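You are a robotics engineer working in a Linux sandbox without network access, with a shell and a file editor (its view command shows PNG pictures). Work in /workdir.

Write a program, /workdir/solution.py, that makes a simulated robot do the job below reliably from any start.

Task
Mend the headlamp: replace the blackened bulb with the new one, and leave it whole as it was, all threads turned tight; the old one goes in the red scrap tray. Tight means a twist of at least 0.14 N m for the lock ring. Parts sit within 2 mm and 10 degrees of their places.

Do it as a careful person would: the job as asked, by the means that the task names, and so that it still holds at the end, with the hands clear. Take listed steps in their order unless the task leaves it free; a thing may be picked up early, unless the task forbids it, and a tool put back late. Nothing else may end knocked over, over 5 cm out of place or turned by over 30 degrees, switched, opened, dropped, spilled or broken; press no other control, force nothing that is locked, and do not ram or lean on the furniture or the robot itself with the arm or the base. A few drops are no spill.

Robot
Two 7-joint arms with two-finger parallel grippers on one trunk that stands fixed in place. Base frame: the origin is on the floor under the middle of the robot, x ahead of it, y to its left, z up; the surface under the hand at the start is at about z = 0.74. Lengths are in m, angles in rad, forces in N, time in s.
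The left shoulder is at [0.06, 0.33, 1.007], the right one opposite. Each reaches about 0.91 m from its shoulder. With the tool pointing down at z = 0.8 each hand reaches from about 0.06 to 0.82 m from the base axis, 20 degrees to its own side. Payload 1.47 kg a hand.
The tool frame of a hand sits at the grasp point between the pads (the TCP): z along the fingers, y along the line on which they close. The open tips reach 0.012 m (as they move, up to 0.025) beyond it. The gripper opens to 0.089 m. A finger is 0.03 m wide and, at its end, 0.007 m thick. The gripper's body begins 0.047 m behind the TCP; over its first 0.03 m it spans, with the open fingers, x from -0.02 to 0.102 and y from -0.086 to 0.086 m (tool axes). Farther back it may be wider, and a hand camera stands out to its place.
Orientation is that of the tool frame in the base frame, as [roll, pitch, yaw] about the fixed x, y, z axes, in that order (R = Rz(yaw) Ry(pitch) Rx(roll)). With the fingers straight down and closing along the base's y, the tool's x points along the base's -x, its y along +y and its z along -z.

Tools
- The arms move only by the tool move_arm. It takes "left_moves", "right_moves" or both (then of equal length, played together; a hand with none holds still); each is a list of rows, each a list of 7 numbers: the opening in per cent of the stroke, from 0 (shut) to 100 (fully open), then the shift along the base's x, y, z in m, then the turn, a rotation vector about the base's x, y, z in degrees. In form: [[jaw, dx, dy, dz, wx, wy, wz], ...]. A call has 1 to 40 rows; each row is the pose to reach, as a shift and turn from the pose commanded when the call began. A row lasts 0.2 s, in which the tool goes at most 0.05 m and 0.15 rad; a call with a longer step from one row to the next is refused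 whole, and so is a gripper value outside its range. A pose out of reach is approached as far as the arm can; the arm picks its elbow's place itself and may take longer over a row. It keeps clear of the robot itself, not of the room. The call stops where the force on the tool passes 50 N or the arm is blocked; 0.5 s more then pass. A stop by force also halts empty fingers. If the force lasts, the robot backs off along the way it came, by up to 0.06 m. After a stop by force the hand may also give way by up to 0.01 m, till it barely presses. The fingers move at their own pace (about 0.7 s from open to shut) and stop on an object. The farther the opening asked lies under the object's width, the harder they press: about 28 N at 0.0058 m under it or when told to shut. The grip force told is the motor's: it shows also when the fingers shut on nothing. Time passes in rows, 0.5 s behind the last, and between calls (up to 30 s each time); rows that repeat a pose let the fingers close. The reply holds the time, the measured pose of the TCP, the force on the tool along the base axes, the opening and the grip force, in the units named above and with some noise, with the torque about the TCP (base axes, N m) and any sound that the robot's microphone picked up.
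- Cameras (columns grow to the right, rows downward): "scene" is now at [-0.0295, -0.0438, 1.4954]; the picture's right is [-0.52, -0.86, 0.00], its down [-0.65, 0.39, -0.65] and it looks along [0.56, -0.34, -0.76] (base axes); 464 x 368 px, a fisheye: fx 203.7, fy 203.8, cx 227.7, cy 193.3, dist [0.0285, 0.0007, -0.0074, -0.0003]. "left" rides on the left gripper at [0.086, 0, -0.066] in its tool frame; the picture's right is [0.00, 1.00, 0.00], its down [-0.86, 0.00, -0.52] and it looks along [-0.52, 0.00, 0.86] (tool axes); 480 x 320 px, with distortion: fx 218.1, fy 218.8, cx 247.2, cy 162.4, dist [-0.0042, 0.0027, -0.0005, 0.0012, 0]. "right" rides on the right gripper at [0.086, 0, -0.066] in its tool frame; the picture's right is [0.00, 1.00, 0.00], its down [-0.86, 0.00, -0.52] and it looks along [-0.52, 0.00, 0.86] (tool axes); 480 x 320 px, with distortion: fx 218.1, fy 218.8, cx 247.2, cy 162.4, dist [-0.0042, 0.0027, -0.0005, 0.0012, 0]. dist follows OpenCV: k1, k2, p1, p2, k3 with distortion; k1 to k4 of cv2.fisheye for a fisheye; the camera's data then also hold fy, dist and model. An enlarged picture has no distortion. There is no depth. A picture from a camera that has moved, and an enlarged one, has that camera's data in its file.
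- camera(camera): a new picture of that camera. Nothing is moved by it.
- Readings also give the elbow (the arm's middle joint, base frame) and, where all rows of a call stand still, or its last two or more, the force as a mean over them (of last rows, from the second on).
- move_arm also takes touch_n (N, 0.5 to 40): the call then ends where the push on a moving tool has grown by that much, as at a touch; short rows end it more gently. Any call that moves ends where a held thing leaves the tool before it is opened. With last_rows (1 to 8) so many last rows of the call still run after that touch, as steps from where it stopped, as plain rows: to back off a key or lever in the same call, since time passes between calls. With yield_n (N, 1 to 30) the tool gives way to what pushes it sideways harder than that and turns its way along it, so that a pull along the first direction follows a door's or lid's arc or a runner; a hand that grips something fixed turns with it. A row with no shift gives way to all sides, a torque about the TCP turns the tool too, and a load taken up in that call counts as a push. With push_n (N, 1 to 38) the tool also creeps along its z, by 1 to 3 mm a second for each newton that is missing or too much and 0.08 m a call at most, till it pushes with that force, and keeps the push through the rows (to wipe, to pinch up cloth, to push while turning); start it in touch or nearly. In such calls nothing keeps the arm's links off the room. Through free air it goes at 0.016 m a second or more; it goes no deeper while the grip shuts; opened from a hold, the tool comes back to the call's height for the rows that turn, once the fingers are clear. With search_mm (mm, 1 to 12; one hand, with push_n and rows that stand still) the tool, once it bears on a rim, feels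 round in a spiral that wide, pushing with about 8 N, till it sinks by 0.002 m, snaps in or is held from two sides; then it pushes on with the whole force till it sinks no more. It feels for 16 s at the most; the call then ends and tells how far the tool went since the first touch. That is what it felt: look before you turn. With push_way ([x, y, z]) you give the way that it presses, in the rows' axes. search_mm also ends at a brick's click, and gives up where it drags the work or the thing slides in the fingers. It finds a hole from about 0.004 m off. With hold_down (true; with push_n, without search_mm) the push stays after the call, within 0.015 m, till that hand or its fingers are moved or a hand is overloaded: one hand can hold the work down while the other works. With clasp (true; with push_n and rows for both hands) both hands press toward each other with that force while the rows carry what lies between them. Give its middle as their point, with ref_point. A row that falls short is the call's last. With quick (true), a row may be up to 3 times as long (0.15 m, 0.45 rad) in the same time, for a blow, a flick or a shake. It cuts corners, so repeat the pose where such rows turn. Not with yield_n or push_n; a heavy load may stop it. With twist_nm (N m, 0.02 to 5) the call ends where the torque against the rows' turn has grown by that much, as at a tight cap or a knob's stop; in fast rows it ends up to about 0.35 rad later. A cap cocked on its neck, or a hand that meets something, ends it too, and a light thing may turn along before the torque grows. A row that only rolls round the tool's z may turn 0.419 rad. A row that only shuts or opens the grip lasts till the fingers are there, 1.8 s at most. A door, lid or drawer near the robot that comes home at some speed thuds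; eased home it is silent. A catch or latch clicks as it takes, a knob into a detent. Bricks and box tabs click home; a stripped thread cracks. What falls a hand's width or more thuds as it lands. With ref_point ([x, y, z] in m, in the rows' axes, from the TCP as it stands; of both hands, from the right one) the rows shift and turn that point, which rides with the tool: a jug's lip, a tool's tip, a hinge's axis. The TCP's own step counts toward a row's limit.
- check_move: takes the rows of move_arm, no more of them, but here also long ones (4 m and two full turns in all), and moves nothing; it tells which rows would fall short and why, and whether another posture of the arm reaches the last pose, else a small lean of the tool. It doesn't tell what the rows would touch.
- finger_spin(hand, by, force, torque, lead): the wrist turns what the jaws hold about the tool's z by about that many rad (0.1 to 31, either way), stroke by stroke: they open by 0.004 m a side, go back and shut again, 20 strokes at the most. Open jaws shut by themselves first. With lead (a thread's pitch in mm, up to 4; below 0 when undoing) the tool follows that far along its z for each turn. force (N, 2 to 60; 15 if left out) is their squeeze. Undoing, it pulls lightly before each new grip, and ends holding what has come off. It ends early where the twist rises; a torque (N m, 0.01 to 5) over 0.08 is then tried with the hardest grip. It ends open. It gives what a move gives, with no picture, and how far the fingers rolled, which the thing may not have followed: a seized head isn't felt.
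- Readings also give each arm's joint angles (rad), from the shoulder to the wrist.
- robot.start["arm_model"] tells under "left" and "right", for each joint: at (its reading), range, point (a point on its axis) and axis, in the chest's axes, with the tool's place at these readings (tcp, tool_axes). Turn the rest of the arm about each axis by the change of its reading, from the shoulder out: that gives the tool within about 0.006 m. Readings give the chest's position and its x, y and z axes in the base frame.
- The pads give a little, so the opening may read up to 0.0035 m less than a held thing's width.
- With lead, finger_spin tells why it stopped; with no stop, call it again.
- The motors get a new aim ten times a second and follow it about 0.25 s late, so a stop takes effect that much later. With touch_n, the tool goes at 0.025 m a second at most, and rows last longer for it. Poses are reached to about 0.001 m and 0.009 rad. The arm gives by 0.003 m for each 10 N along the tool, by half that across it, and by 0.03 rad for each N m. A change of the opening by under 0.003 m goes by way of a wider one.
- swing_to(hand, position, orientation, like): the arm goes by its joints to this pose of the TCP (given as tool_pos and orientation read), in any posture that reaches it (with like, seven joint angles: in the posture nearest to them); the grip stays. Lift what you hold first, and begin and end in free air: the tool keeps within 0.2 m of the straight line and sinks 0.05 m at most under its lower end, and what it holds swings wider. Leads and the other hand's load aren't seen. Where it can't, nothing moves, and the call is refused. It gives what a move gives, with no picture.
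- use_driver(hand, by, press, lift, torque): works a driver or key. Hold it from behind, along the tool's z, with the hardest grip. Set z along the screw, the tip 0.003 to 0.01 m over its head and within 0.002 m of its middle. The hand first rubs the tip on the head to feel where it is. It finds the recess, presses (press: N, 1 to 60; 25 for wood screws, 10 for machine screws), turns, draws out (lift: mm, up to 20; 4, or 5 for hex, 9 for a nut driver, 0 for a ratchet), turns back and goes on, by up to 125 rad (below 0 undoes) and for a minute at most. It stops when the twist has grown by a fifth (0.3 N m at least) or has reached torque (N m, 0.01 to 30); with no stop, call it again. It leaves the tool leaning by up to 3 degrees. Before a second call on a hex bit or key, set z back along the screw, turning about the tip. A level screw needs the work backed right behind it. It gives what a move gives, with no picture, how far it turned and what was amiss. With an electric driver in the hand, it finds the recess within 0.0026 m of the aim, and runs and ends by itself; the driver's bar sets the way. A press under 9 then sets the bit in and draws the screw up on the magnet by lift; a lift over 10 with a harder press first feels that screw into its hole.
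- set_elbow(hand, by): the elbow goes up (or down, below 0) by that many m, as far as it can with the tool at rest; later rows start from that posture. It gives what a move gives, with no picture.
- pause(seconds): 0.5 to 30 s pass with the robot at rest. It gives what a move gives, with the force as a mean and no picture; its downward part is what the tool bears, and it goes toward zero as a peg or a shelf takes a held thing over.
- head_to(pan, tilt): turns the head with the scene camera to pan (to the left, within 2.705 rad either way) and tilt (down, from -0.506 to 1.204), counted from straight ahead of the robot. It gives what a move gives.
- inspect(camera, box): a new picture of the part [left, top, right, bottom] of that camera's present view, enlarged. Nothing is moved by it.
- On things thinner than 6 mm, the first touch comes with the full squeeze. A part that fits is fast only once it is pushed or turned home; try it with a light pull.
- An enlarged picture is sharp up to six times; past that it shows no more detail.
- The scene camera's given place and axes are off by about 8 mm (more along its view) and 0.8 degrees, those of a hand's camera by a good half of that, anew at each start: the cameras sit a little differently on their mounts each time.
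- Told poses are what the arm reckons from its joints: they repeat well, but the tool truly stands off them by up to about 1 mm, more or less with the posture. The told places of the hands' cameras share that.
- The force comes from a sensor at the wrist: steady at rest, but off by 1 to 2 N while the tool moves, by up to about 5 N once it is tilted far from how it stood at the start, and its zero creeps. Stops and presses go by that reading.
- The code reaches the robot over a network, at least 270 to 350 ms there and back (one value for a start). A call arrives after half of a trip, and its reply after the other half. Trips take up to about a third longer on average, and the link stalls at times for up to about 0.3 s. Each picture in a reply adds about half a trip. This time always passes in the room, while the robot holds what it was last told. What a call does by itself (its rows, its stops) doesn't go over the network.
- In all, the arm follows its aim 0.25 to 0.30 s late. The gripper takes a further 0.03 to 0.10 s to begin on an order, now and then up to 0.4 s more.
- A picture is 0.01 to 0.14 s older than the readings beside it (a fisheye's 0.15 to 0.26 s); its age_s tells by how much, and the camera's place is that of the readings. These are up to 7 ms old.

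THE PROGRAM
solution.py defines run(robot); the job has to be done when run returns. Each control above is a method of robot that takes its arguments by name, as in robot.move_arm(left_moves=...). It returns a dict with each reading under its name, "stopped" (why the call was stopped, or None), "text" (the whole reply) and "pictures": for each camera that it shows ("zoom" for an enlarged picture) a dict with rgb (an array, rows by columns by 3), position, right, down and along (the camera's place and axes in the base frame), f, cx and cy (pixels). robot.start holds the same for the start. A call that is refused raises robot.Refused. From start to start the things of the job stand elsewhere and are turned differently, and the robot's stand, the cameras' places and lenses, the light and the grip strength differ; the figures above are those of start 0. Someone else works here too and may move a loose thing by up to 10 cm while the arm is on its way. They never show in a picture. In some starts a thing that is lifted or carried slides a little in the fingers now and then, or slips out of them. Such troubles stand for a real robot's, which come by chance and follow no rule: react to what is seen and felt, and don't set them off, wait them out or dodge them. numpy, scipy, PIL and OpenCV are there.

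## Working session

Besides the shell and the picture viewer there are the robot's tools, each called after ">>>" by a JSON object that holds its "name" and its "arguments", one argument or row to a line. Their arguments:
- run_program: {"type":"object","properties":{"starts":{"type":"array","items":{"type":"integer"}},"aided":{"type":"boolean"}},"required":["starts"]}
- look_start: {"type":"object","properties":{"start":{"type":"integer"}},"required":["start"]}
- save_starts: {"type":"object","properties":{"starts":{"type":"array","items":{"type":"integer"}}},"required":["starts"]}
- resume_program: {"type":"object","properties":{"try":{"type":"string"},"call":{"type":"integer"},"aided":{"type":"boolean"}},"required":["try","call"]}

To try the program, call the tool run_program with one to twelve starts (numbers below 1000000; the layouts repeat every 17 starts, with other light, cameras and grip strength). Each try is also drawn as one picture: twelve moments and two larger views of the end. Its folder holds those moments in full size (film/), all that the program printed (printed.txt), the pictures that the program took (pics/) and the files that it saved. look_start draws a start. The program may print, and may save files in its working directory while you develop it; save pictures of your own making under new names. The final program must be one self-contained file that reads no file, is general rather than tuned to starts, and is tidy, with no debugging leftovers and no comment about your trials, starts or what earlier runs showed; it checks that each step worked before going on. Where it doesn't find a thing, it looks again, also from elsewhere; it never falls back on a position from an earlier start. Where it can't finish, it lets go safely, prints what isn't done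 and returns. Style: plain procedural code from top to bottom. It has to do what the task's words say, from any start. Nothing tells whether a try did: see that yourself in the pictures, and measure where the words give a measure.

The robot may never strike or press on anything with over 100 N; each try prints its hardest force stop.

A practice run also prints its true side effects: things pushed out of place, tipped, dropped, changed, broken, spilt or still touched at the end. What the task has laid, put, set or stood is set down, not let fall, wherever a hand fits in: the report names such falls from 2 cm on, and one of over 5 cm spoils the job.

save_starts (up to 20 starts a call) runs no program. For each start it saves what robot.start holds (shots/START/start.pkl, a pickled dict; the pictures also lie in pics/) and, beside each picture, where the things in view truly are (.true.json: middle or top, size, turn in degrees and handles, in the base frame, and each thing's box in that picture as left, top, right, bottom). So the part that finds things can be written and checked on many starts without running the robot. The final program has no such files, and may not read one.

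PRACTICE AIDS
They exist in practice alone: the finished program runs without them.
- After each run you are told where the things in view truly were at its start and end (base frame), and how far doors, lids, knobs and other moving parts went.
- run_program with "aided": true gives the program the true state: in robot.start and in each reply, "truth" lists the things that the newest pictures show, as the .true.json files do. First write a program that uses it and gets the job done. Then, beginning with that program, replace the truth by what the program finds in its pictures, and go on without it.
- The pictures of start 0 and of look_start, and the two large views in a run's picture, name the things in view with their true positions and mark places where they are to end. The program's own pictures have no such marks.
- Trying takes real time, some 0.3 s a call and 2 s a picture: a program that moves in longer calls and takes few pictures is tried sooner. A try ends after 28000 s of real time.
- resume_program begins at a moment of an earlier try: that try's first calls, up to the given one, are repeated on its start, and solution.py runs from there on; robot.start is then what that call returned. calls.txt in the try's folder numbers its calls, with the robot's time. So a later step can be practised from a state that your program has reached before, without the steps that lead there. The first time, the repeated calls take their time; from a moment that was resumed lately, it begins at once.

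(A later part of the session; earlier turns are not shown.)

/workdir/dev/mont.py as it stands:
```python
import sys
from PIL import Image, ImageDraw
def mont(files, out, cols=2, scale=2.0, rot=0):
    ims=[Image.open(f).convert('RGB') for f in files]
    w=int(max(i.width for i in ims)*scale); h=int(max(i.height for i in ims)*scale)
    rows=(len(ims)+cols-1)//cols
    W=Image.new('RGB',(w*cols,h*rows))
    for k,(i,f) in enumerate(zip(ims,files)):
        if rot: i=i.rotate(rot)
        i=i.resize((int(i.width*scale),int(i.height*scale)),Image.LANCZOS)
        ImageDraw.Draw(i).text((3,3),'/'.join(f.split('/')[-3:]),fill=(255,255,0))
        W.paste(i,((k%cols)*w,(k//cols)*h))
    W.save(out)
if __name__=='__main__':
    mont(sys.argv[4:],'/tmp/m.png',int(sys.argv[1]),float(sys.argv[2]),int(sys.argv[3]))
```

View /tmp/m.png

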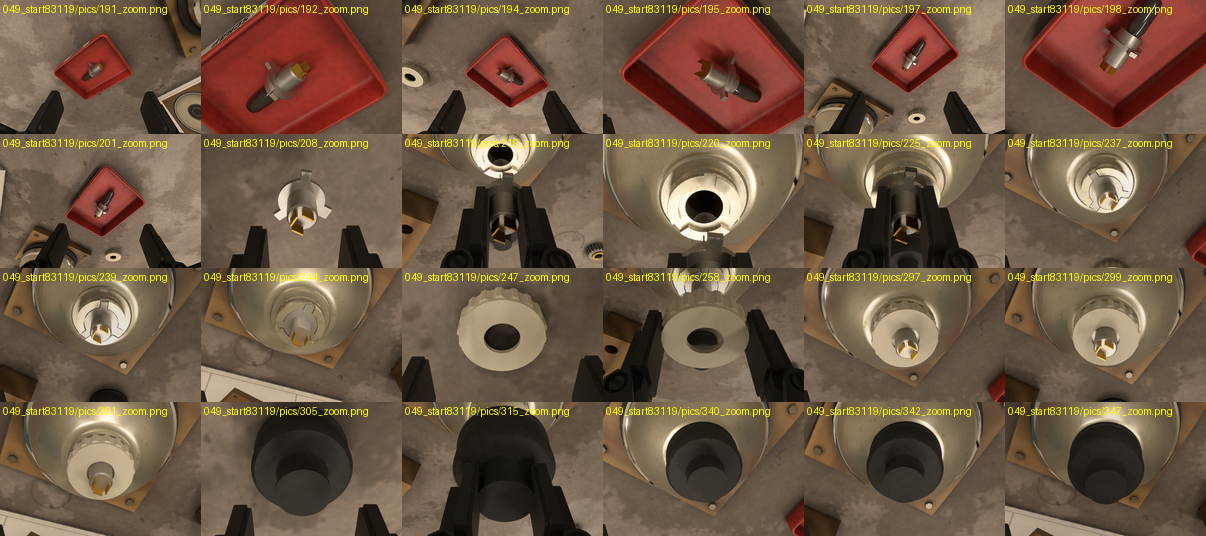

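>>> {"name": "run_program", "arguments": {
  "starts": [510000,510018,510036,510054,510072,510090,510108,510126,510144,510162,510180,510198]
}}

```text
start 510000: the program ran to its end; ended at 1148 s after 433 calls; force stops 0; side effects: none; picture: runs/053_start510000/film.png
truly, at the start (base frame, m): new bulb middle [0.558, -0.003, 0.764], turned 21.0 degrees; rubber boot middle [0.66, -0.05, 0.859], turned -90.0 degrees; scrap top [0.66, -0.32, 0.744], turned -90.0 degrees; yellow marked input gear middle [0.34, 0.09, 0.748], turned -102.0 degrees; red scrap tray middle [0.66, -0.32, 0.755], turned -90.0 degrees
truly, at the end (base frame, m): new bulb middle [0.657, -0.05, 0.842], turned -89.0 degrees; rubber boot middle [0.66, -0.05, 0.859], turned -90.0 degrees; blackened bulb middle [0.655, -0.316, 0.756], turned -25.0 degrees; scrap top [0.66, -0.32, 0.744], turned -90.0 degrees; red scrap tray middle [0.66, -0.32, 0.755], turned -90.0 degrees
The lamp is mended; the lock ring was turned to 0.22 N m.

start 510018: the program ran to its end; ended at 813 s after 317 calls; force stops 0; side effects: none; picture: runs/053_start510018/film.png
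truly, at the start (base frame, m): new bulb middle [0.677, 0.079, 0.775], turned 91.0 degrees; rubber boot middle [0.66, -0.05, 0.859], turned -90.0 degrees; scrap top [0.66, -0.32, 0.744], turned -90.0 degrees; red scrap tray middle [0.66, -0.32, 0.755], turned -90.0 degrees; yellow marked input gear middle [0.34, 0.09, 0.748], turned -102.0 degrees
truly, at the end (base frame, m): new bulb middle [0.657, -0.05, 0.842], turned -89.0 degrees; rubber boot middle [0.66, -0.05, 0.859], turned -90.0 degrees; blackened bulb middle [0.65, -0.32, 0.755], turned -28.0 degrees; scrap top [0.66, -0.32, 0.744], turned -90.0 degrees; red scrap tray middle [0.66, -0.32, 0.755], turned -90.0 degrees
The lamp is mended; the lock ring was turned to 0.20 N m.

start 510036: the program ran to its end; ended at 876 s after 332 calls; force stops 0; side effects: none; picture: runs/053_start510036/film.png
truly, at the start (base frame, m): new bulb middle [0.669, 0.068, 0.775], turned 134.0 degrees; rubber boot middle [0.66, -0.05, 0.859], turned -90.0 degrees; scrap top [0.66, -0.32, 0.744], turned -90.0 degrees; yellow marked input gear middle [0.34, 0.09, 0.748], turned -102.0 degrees; red scrap tray middle [0.66, -0.32, 0.755], turned -90.0 degrees
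truly, at the end (base frame, m): new bulb middle [0.657, -0.05, 0.842], turned -89.0 degrees; rubber boot middle [0.66, -0.05, 0.859], turned -91.0 degrees; blackened bulb middle [0.655, -0.315, 0.755], turned -26.0 degrees; scrap top [0.66, -0.32, 0.744], turned -90.0 degrees; red scrap tray middle [0.66, -0.32, 0.755], turned -90.0 degrees
Setback: the boot is no longer where it was
The lamp is mended; the lock ring was turned to 0.21 N m.

start 510054: the program ran to its end; ended at 927 s after 366 calls; force stops 0; side effects: none; picture: runs/053_start510054/film.png
truly, at the start (base frame, m): new bulb middle [0.707, 0.18, 0.775], turned 56.0 degrees; rubber boot middle [0.66, 0.05, 0.859], turned -90.0 degrees; scrap top [0.66, -0.22, 0.744], turned -90.0 degrees; yellow marked input gear middle [0.34, 0.19, 0.748], turned -102.0 degrees; red scrap tray middle [0.66, -0.22, 0.755], turned -90.0 degrees
truly, at the end (base frame, m): new bulb middle [0.657, 0.05, 0.842], turned -90.0 degrees; rubber boot middle [0.66, 0.05, 0.859], turned -91.0 degrees; blackened bulb middle [0.655, -0.224, 0.755], turned -151.0 degrees; scrap top [0.66, -0.22, 0.744], turned -90.0 degrees; yellow marked input gear middle [0.34, 0.19, 0.748], turned -102.0 degrees; bulb block middle [0.7, 0.3, 0.765], turned -90.0 degrees
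Setback: the boot is no longer where it was
The lamp is mended; the lock ring was turned to 0.23 N m.

start 510072: the program ran to its end; ended at 885 s after 340 calls; force stops 0; side effects: none; picture: runs/053_start510072/film.png
truly, at the start (base frame, m): new bulb middle [0.605, 0.305, 0.775], turned -93.0 degrees; rubber boot middle [0.66, 0.1, 0.859], turned -90.0 degrees; scrap top [0.66, -0.17, 0.744], turned -90.0 degrees; yellow marked input gear middle [0.34, 0.24, 0.748], turned -102.0 degrees
truly, at the end (base frame, m): new bulb middle [0.657, 0.1, 0.842], turned -91.0 degrees; rubber boot middle [0.66, 0.1, 0.859], turned -90.0 degrees; blackened bulb middle [0.664, -0.172, 0.755], turned -155.0 degrees; scrap top [0.66, -0.17, 0.744], turned -90.0 degrees; yellow marked input gear middle [0.34, 0.24, 0.748], turned -102.0 degrees; bulb block middle [0.7, 0.35, 0.765], turned -90.0 degrees
Setback: the ring is no longer where it was
The lamp is mended; the lock ring was turned to 0.20 N m.

start 510090: the program ran to its end; ended at 893 s after 342 calls; force stops 0; side effects: none; picture: runs/053_start510090/film.png
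truly, at the start (base frame, m): new bulb middle [0.704, 0.083, 0.775], turned 157.0 degrees; rubber boot middle [0.66, -0.05, 0.859], turned -90.0 degrees; scrap top [0.66, -0.32, 0.744], turned -90.0 degrees; yellow marked input gear middle [0.34, 0.09, 0.748], turned -102.0 degrees; bulb block middle [0.7, 0.2, 0.765], turned -90.0 degrees
truly, at the end (base frame, m): new bulb middle [0.657, -0.05, 0.842], turned -89.0 degrees; rubber boot middle [0.66, -0.05, 0.859], turned -87.0 degrees; blackened bulb middle [0.656, -0.314, 0.755], turned -26.0 degrees; scrap top [0.66, -0.32, 0.744], turned -90.0 degrees; red scrap tray middle [0.66, -0.32, 0.755], turned -90.0 degrees
The lamp is mended; the lock ring was turned to 0.20 N m.

start 510108: the program ran to its end; ended at 793 s after 300 calls; force stops 0; side effects: none; picture: runs/053_start510108/film.png
truly, at the start (base frame, m): new bulb middle [0.479, 0.067, 0.775], turned -93.0 degrees; rubber boot middle [0.66, 0.05, 0.859], turned -90.0 degrees; scrap top [0.66, -0.22, 0.744], turned -90.0 degrees; yellow marked input gear middle [0.34, 0.19, 0.748], turned -102.0 degrees; red scrap tray middle [0.66, -0.22, 0.755], turned -90.0 degrees; bulb block middle [0.7, 0.3, 0.765], turned -90.0 degrees
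truly, at the end (base frame, m): new bulb middle [0.657, 0.05, 0.842], turned -89.0 degrees; rubber boot middle [0.66, 0.05, 0.859], turned -90.0 degrees; blackened bulb middle [0.655, -0.226, 0.755], turned -150.0 degrees; scrap top [0.66, -0.22, 0.744], turned -90.0 degrees; yellow marked input gear middle [0.34, 0.19, 0.748], turned -102.0 degrees; bulb block middle [0.7, 0.3, 0.765], turned -90.0 degrees
The lamp is mended; the lock ring was turned to 0.19 N m.

start 510126: the program ran to its end; ended at 834 s after 314 calls; force stops 0; side effects: none; picture: runs/053_start510126/film.png
truly, at the start (base frame, m): new bulb middle [0.547, 0.143, 0.775], turned -137.0 degrees; rubber boot middle [0.66, 0.15, 0.859], turned -90.0 degrees; scrap top [0.66, -0.12, 0.744], turned -90.0 degrees; yellow marked input gear middle [0.34, 0.29, 0.748], turned -102.0 degrees; red scrap tray middle [0.66, -0.12, 0.755], turned -90.0 degrees
truly, at the end (base frame, m): new bulb middle [0.657, 0.15, 0.842], turned -89.0 degrees; rubber boot middle [0.66, 0.15, 0.859], turned -91.0 degrees; blackened bulb middle [0.663, -0.123, 0.755], turned -153.0 degrees; scrap top [0.66, -0.12, 0.744], turned -90.0 degrees; yellow marked input gear middle [0.34, 0.29, 0.748], turned -102.0 degrees; bulb block middle [0.7, 0.4, 0.765], turned -90.0 degrees
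The lamp is mended; the lock ring was turned to 0.21 N m.

start 510144: the program ran to its end; ended at 829 s after 298 calls; force stops 0; side effects: none; picture: runs/053_start510144/film.png
truly, at the start (base frame, m): new bulb middle [0.675, 0.17, 0.775], turned 71.0 degrees; rubber boot middle [0.66, 0.05, 0.859], turned -90.0 degrees; scrap top [0.66, -0.22, 0.744], turned -90.0 degrees; yellow marked input gear middle [0.34, 0.19, 0.748], turned -102.0 degrees
truly, at the end (base frame, m): new bulb middle [0.657, 0.05, 0.842], turned -90.0 degrees; rubber boot middle [0.66, 0.05, 0.859], turned -90.0 degrees; blackened bulb middle [0.657, -0.225, 0.755], turned -150.0 degrees; scrap top [0.66, -0.22, 0.744], turned -90.0 degrees; yellow marked input gear middle [0.34, 0.19, 0.748], turned -102.0 degrees; bulb block middle [0.7, 0.3, 0.765], turned -90.0 degrees
The lamp is mended; the lock ring was turned to 0.20 N m.

start 510162: the program ran to its end; ended at 1054 s after 430 calls; force stops 0; side effects: none; picture: runs/053_start510162/film.png
truly, at the start (base frame, m): new bulb middle [0.78, 0.284, 0.751], turned 76.0 degrees; rubber boot middle [0.66, 0.05, 0.859], turned -90.0 degrees; scrap top [0.66, -0.22, 0.744], turned -90.0 degrees; yellow marked input gear middle [0.34, 0.19, 0.748], turned -102.0 degrees; bulb block middle [0.674, 0.341, 0.765], turned -86.0 degrees
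truly, at the end (base frame, m): new bulb middle [0.657, 0.05, 0.842], turned -91.0 degrees; rubber boot middle [0.66, 0.05, 0.859], turned -88.0 degrees; blackened bulb middle [0.66, -0.223, 0.755], turned -154.0 degrees; scrap top [0.66, -0.22, 0.744], turned -90.0 degrees; bulb block middle [0.674, 0.341, 0.765], turned -86.0 degrees; yellow marked input gear middle [0.34, 0.19, 0.748], turned -102.0 degrees
Setback: the boot is no longer where it was
The lamp is mended; the lock ring was turned to 0.20 N m.

start 510180: the program ran to its end; ended at 785 s after 308 calls; force stops 0; side effects: none; picture: runs/053_start510180/film.png
truly, at the start (base frame, m): new bulb middle [0.724, 0.256, 0.775], turned -124.0 degrees; rubber boot middle [0.66, 0.15, 0.859], turned -90.0 degrees; scrap top [0.66, -0.12, 0.744], turned -90.0 degrees; yellow marked input gear middle [0.34, 0.29, 0.748], turned -102.0 degrees; bulb block middle [0.7, 0.4, 0.765], turned -90.0 degrees
truly, at the end (base frame, m): new bulb middle [0.657, 0.15, 0.842], turned -90.0 degrees; rubber boot middle [0.66, 0.15, 0.859], turned -88.0 degrees; blackened bulb middle [0.661, -0.123, 0.755], turned -154.0 degrees; scrap top [0.66, -0.12, 0.744], turned -90.0 degrees; yellow marked input gear middle [0.34, 0.29, 0.748], turned -102.0 degrees; bulb block middle [0.7, 0.4, 0.765], turned -90.0 degrees
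The lamp is mended; the lock ring was turned to 0.21 N m.

start 510198: the program ran to its end; ended at 782 s after 306 calls; force stops 0; side effects: none; picture: runs/053_start510198/film.png
truly, at the start (base frame, m): new bulb middle [0.548, 0.167, 0.775], turned -153.0 degrees; rubber boot middle [0.66, 0.15, 0.859], turned -90.0 degrees; scrap top [0.66, -0.12, 0.744], turned -90.0 degrees; red scrap tray middle [0.66, -0.12, 0.755], turned -90.0 degrees
truly, at the end (base frame, m): new bulb middle [0.657, 0.15, 0.842], turned -90.0 degrees; rubber boot middle [0.66, 0.15, 0.859], turned -90.0 degrees; blackened bulb middle [0.662, -0.124, 0.755], turned -152.0 degrees; scrap top [0.66, -0.12, 0.744], turned -90.0 degrees; yellow marked input gear middle [0.34, 0.29, 0.748], turned -102.0 degrees; bulb block middle [0.7, 0.4, 0.765], turned -90.0 degrees
The lamp is mended; the lock ring was turned to 0.21 N m.
```

```bash
cd /workdir; for s in 510036 510054 510072 510162; do d=runs/053_start$s; echo $d; ls $d/pics/*zoom*.png | tail -22 | xargs -n1 basename | cut -c1-3 | tr '\n' ' '; echo; done
python3 dev/mont.py 12 0.21 0 $(for s in 510036 510054 510162; do ls runs/053_start$s/pics/*zoom*.png | tail -24; done) $(ls runs/053_start510072/pics/*zoom*.png | tail -36)
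```

```text
runs/053_start510036
248 250 254 265 304 308 310 313 318 320 322 323 324 326 327 330 331 334 344 372 377 379 
runs/053_start510054
265 267 271 281 320 324 326 330 334 336 340 341 343 347 348 352 353 358 371 405 407 411 
runs/053_start510072
250 252 258 262 264 268 269 271 273 274 276 277 284 296 334 338 340 343 354 379 383 387 
runs/053_start510162
313 317 323 339 379 383 387 392 399 403 407 408 409 414 415 419 420 425 442 470 475 479 
```

View /tmp/m.png

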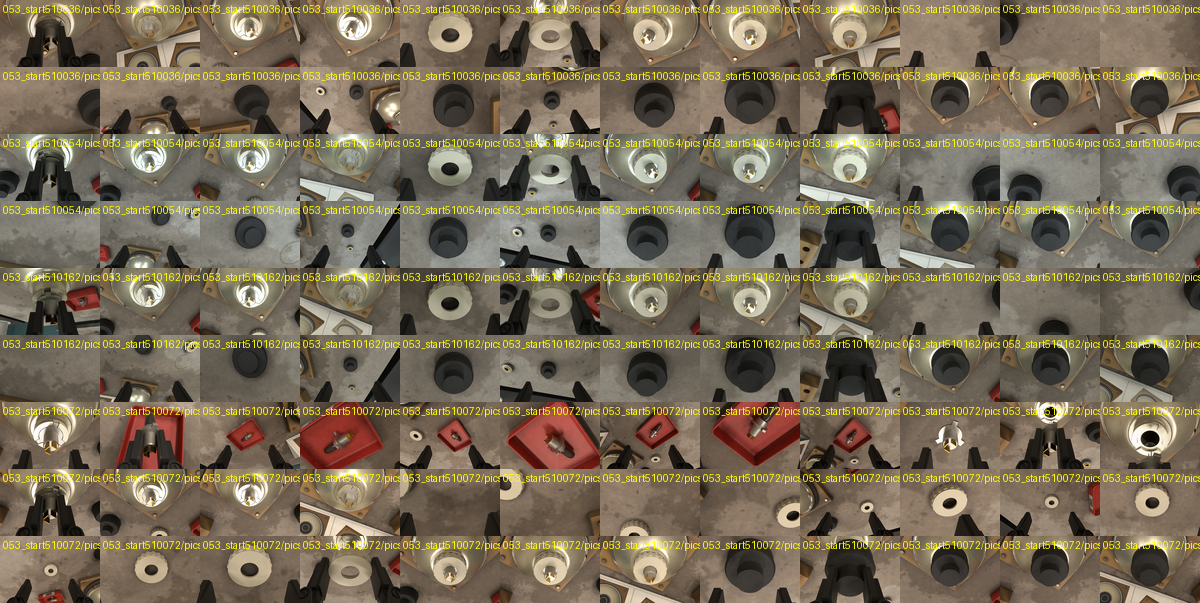

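>>> {"name": "run_program", "arguments": {
  "starts": [510216,510234,510252,510270,510288,777001,640213,12345,98765,400009,865432,250250]
}}

```text
start 510216: the program ran to its end; ended at 819 s after 327 calls; force stops 0; side effects: none; picture: runs/054_start510216/film.png
truly, at the start (base frame, m): new bulb middle [0.695, 0.17, 0.775], turned 13.0 degrees; rubber boot middle [0.66, 0.05, 0.859], turned -90.0 degrees; scrap top [0.66, -0.22, 0.744], turned -90.0 degrees; yellow marked input gear middle [0.34, 0.19, 0.748], turned -102.0 degrees; red scrap tray middle [0.66, -0.22, 0.755], turned -90.0 degrees
truly, at the end (base frame, m): new bulb middle [0.657, 0.05, 0.842], turned -89.0 degrees; rubber boot middle [0.66, 0.05, 0.859], turned -92.0 degrees; blackened bulb middle [0.658, -0.224, 0.755], turned -154.0 degrees; scrap top [0.66, -0.22, 0.744], turned -90.0 degrees; yellow marked input gear middle [0.34, 0.19, 0.748], turned -102.0 degrees; bulb block middle [0.7, 0.3, 0.765], turned -90.0 degrees
The lamp is mended; the lock ring was turned to 0.22 N m.

start 510234: the program ran to its end; ended at 882 s after 308 calls; force stops 0; side effects: none; picture: runs/054_start510234/film.png
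truly, at the start (base frame, m): new bulb middle [0.633, 0.107, 0.775], turned 171.0 degrees; rubber boot middle [0.66, 0.0, 0.859], turned -90.0 degrees; scrap top [0.66, -0.27, 0.744], turned -90.0 degrees; yellow marked input gear middle [0.34, 0.14, 0.748], turned -102.0 degrees; bulb block middle [0.7, 0.25, 0.765], turned -90.0 degrees
truly, at the end (base frame, m): new bulb middle [0.657, 0.0, 0.842], turned -89.0 degrees; rubber boot middle [0.66, 0.0, 0.859], turned -87.0 degrees; blackened bulb middle [0.648, -0.278, 0.755], turned -152.0 degrees; scrap top [0.66, -0.27, 0.744], turned -90.0 degrees; red scrap tray middle [0.66, -0.27, 0.755], turned -90.0 degrees
The lamp is mended; the lock ring was turned to 0.20 N m.

start 510252: the program ran to its end; ended at 754 s after 296 calls; force stops 0; side effects: none; picture: runs/054_start510252/film.png
truly, at the start (base frame, m): new bulb middle [0.509, 0.168, 0.775], turned 125.0 degrees; rubber boot middle [0.66, -0.05, 0.859], turned -90.0 degrees; scrap top [0.66, -0.32, 0.744], turned -90.0 degrees; yellow marked input gear middle [0.34, 0.09, 0.748], turned -102.0 degrees; bulb block middle [0.7, 0.2, 0.765], turned -90.0 degrees; red scrap tray middle [0.66, -0.32, 0.755], turned -90.0 degrees
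truly, at the end (base frame, m): new bulb middle [0.657, -0.05, 0.842], turned -90.0 degrees; rubber boot middle [0.66, -0.05, 0.859], turned -90.0 degrees; blackened bulb middle [0.655, -0.318, 0.755], turned -31.0 degrees; scrap top [0.66, -0.32, 0.744], turned -90.0 degrees; red scrap tray middle [0.66, -0.32, 0.755], turned -90.0 degrees
The lamp is mended; the lock ring was turned to 0.22 N m.

start 510270: the program ran to its end; ended at 804 s after 307 calls; force stops 0; side effects: none; picture: runs/054_start510270/film.png
truly, at the start (base frame, m): new bulb middle [0.619, 0.208, 0.775], turned -39.0 degrees; rubber boot middle [0.66, 0.05, 0.859], turned -90.0 degrees; scrap top [0.66, -0.22, 0.744], turned -90.0 degrees; yellow marked input gear middle [0.34, 0.19, 0.748], turned -102.0 degrees; bulb block middle [0.7, 0.3, 0.765], turned -90.0 degrees
truly, at the end (base frame, m): new bulb middle [0.657, 0.05, 0.842], turned -89.0 degrees; rubber boot middle [0.66, 0.05, 0.859], turned -90.0 degrees; blackened bulb middle [0.658, -0.223, 0.755], turned -155.0 degrees; scrap top [0.66, -0.22, 0.744], turned -90.0 degrees; yellow marked input gear middle [0.34, 0.19, 0.748], turned -102.0 degrees; bulb block middle [0.7, 0.3, 0.765], turned -90.0 degrees
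The lamp is mended; the lock ring was turned to 0.21 N m.

start 510288: the program ran to its end; ended at 844 s after 315 calls; force stops 0; side effects: none; picture: runs/054_start510288/film.png
truly, at the start (base frame, m): new bulb middle [0.649, 0.245, 0.775], turned 14.0 degrees; rubber boot middle [0.66, 0.1, 0.859], turned -90.0 degrees; scrap top [0.66, -0.17, 0.744], turned -90.0 degrees; yellow marked input gear middle [0.34, 0.24, 0.748], turned -102.0 degrees
truly, at the end (base frame, m): new bulb middle [0.657, 0.1, 0.842], turned -89.0 degrees; rubber boot middle [0.66, 0.1, 0.859], turned -90.0 degrees; blackened bulb middle [0.662, -0.171, 0.755], turned -156.0 degrees; scrap top [0.66, -0.17, 0.744], turned -90.0 degrees; yellow marked input gear middle [0.34, 0.24, 0.748], turned -102.0 degrees; bulb block middle [0.7, 0.35, 0.765], turned -90.0 degrees
The lamp is mended; the lock ring was turned to 0.20 N m.

start 777001: the program ran to its end; ended at 829 s after 322 calls; force stops 0; side effects: none; picture: runs/054_start777001/film.png
truly, at the start (base frame, m): new bulb middle [0.649, 0.245, 0.775], turned 14.0 degrees; rubber boot middle [0.66, 0.1, 0.859], turned -90.0 degrees; scrap top [0.66, -0.17, 0.744], turned -90.0 degrees; yellow marked input gear middle [0.34, 0.24, 0.748], turned -102.0 degrees
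truly, at the end (base frame, m): new bulb middle [0.657, 0.1, 0.842], turned -89.0 degrees; rubber boot middle [0.66, 0.1, 0.859], turned -88.0 degrees; blackened bulb middle [0.662, -0.172, 0.756], turned -149.0 degrees; scrap top [0.66, -0.17, 0.744], turned -90.0 degrees; yellow marked input gear middle [0.34, 0.24, 0.748], turned -102.0 degrees; bulb block middle [0.7, 0.35, 0.765], turned -90.0 degrees
The lamp is mended; the lock ring was turned to 0.20 N m.

start 640213: the program ran to its end; ended at 775 s after 300 calls; force stops 0; side effects: none; picture: runs/054_start640213/film.png
truly, at the start (base frame, m): new bulb middle [0.724, 0.256, 0.775], turned -124.0 degrees; rubber boot middle [0.66, 0.15, 0.859], turned -90.0 degrees; scrap top [0.66, -0.12, 0.744], turned -90.0 degrees; yellow marked input gear middle [0.34, 0.29, 0.748], turned -102.0 degrees
truly, at the end (base frame, m): new bulb middle [0.657, 0.15, 0.842], turned -89.0 degrees; rubber boot middle [0.66, 0.15, 0.859], turned -90.0 degrees; blackened bulb middle [0.661, -0.12, 0.755], turned -158.0 degrees; scrap top [0.66, -0.12, 0.744], turned -90.0 degrees; yellow marked input gear middle [0.34, 0.29, 0.748], turned -102.0 degrees; bulb block middle [0.7, 0.4, 0.765], turned -90.0 degrees
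The lamp is mended; the lock ring was turned to 0.19 N m.

start 12345: the program ran to its end; ended at 823 s after 319 calls; force stops 0; side effects: none; picture: runs/054_start12345/film.png
truly, at the start (base frame, m): new bulb middle [0.707, 0.18, 0.775], turned 56.0 degrees; rubber boot middle [0.66, 0.05, 0.859], turned -90.0 degrees; scrap top [0.66, -0.22, 0.744], turned -90.0 degrees; yellow marked input gear middle [0.34, 0.19, 0.748], turned -102.0 degrees
truly, at the end (base frame, m): new bulb middle [0.657, 0.05, 0.842], turned -90.0 degrees; rubber boot middle [0.66, 0.05, 0.859], turned -90.0 degrees; blackened bulb middle [0.656, -0.222, 0.755], turned -148.0 degrees; scrap top [0.66, -0.22, 0.744], turned -90.0 degrees; yellow marked input gear middle [0.34, 0.19, 0.748], turned -102.0 degrees; bulb block middle [0.7, 0.3, 0.765], turned -90.0 degrees
Setback: the boot is no longer where it was
The lamp is mended; the lock ring was turned to 0.20 N m.

start 98765: the program ran to its end; ended at 796 s after 311 calls; force stops 0; side effects: none; picture: runs/054_start98765/film.png
truly, at the start (base frame, m): new bulb middle [0.695, 0.169, 0.775], turned 13.0 degrees; rubber boot middle [0.66, 0.05, 0.859], turned -90.0 degrees; scrap top [0.66, -0.22, 0.744], turned -90.0 degrees; yellow marked input gear middle [0.34, 0.19, 0.748], turned -102.0 degrees
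truly, at the end (base frame, m): new bulb middle [0.657, 0.05, 0.842], turned -90.0 degrees; rubber boot middle [0.66, 0.05, 0.859], turned -90.0 degrees; blackened bulb middle [0.659, -0.224, 0.755], turned -154.0 degrees; scrap top [0.66, -0.22, 0.744], turned -90.0 degrees; yellow marked input gear middle [0.34, 0.19, 0.748], turned -102.0 degrees; bulb block middle [0.7, 0.3, 0.765], turned -90.0 degrees
The lamp is mended; the lock ring was turned to 0.20 N m.

start 400009: the program ran to its end; ended at 875 s after 327 calls; force stops 0; side effects: none; picture: runs/054_start400009/film.png
truly, at the start (base frame, m): new bulb middle [0.649, 0.245, 0.775], turned 14.0 degrees; rubber boot middle [0.66, 0.1, 0.859], turned -90.0 degrees; scrap top [0.66, -0.17, 0.744], turned -90.0 degrees; yellow marked input gear middle [0.34, 0.24, 0.748], turned -102.0 degrees; red scrap tray middle [0.66, -0.17, 0.755], turned -90.0 degrees; bulb block middle [0.7, 0.35, 0.765], turned -90.0 degrees
truly, at the end (base frame, m): new bulb middle [0.657, 0.1, 0.842], turned -91.0 degrees; rubber boot middle [0.66, 0.1, 0.859], turned -96.0 degrees; blackened bulb middle [0.658, -0.174, 0.756], turned -147.0 degrees; scrap top [0.66, -0.17, 0.744], turned -90.0 degrees; yellow marked input gear middle [0.34, 0.24, 0.748], turned -102.0 degrees; bulb block middle [0.7, 0.35, 0.765], turned -90.0 degrees
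Setback: the boot is no longer where it was
The lamp is mended; the lock ring was turned to 0.20 N m.

start 865432: the program ran to its end; ended at 905 s after 328 calls; force stops 0; side effects: none; picture: runs/054_start865432/film.png
truly, at the start (base frame, m): new bulb middle [0.633, 0.107, 0.775], turned 171.0 degrees; rubber boot middle [0.66, 0.0, 0.859], turned -90.0 degrees; scrap top [0.66, -0.27, 0.744], turned -90.0 degrees; yellow marked input gear middle [0.34, 0.14, 0.748], turned -102.0 degrees
truly, at the end (base frame, m): new bulb middle [0.657, 0.0, 0.842], turned -89.0 degrees; rubber boot middle [0.66, 0.0, 0.859], turned -90.0 degrees; blackened bulb middle [0.66, -0.278, 0.762], turned -27.0 degrees; scrap top [0.66, -0.27, 0.744], turned -90.0 degrees; red scrap tray middle [0.66, -0.27, 0.755], turned -90.0 degrees
The lamp is mended; the lock ring was turned to 0.20 N m.

start 250250: the program ran to its end; ended at 798 s after 305 calls; force stops 0; side effects: none; picture: runs/054_start250250/film.png
truly, at the start (base frame, m): new bulb middle [0.724, 0.256, 0.775], turned -124.0 degrees; rubber boot middle [0.66, 0.15, 0.859], turned -90.0 degrees; scrap top [0.66, -0.12, 0.744], turned -90.0 degrees; yellow marked input gear middle [0.34, 0.29, 0.748], turned -102.0 degrees
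truly, at the end (base frame, m): new bulb middle [0.657, 0.15, 0.842], turned -89.0 degrees; rubber boot middle [0.66, 0.15, 0.859], turned -90.0 degrees; blackened bulb middle [0.666, -0.122, 0.756], turned -151.0 degrees; scrap top [0.66, -0.12, 0.744], turned -90.0 degrees; yellow marked input gear middle [0.34, 0.29, 0.748], turned -102.0 degrees; bulb block middle [0.7, 0.4, 0.765], turned -90.0 degrees
The lamp is mended; the lock ring was turned to 0.20 N m.
```

```bash
cd /workdir; python3 dev/mont.py 8 0.3 0 $(for s in 12345 400009; do ls runs/054_start$s/pics/*zoom*.png | tail -16; done); cmp solution.py runs/054_start250250/solution.py && cmp solution.py runs/053_start510000/solution.py && echo same; grep -n -E 'open\(|pickle|truth|imwrite|import |np\.load|np\.save|sleep' solution.py; grep -n -i -E '#.*(start [0-9]|trial|run [0-9]|layout|debug)' solution.py; grep -n 'print(' solution.py; cat runs/05[34]_*/printed.txt | sort | uniq -c
```

```text
same
7:from functools import lru_cache
8:from itertools import product
10:import cv2
11:import numpy as np
12:from scipy.spatial import cKDTree
13:from scipy.spatial.transform import Rotation
685:        print(f"The {hand} wrist cannot be swung back, and works on as it is.")
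1411:            print("Setback:", setback)
1455:            print("Setback:", setback)
1471:        print(f"The lamp is mended; the lock ring was turned to {state['twist']:.2f} N m.")
1473:        print(f"Stopped, as {reason}. Not done: {', '.join(undone)}.")
      5 Setback: the boot is no longer where it was
      1 Setback: the ring is no longer where it was
      2 The lamp is mended; the lock ring was turned to 0.19 N m.
     13 The lamp is mended; the lock ring was turned to 0.20 N m.
      5 The lamp is mended; the lock ring was turned to 0.21 N m.
      3 The lamp is mended; the lock ring was turned to 0.22 N m.
      1 The lamp is mended; the lock ring was turned to 0.23 N m.
```

View /tmp/m.png

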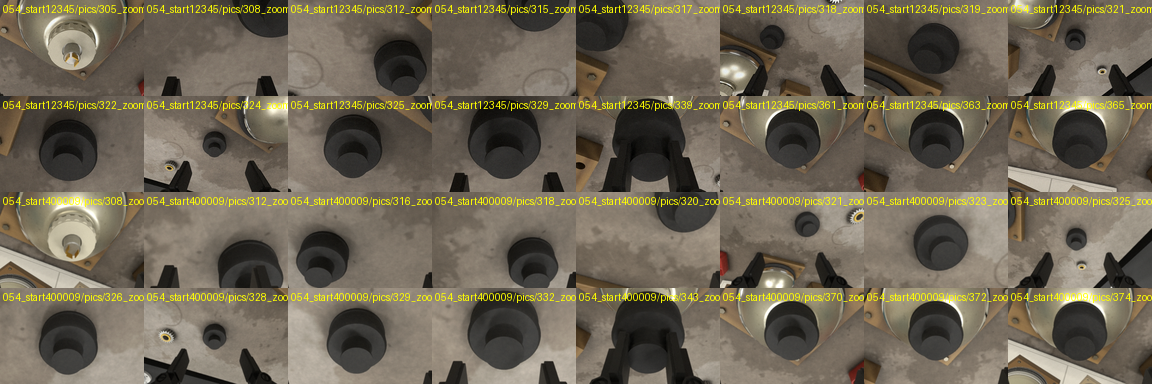

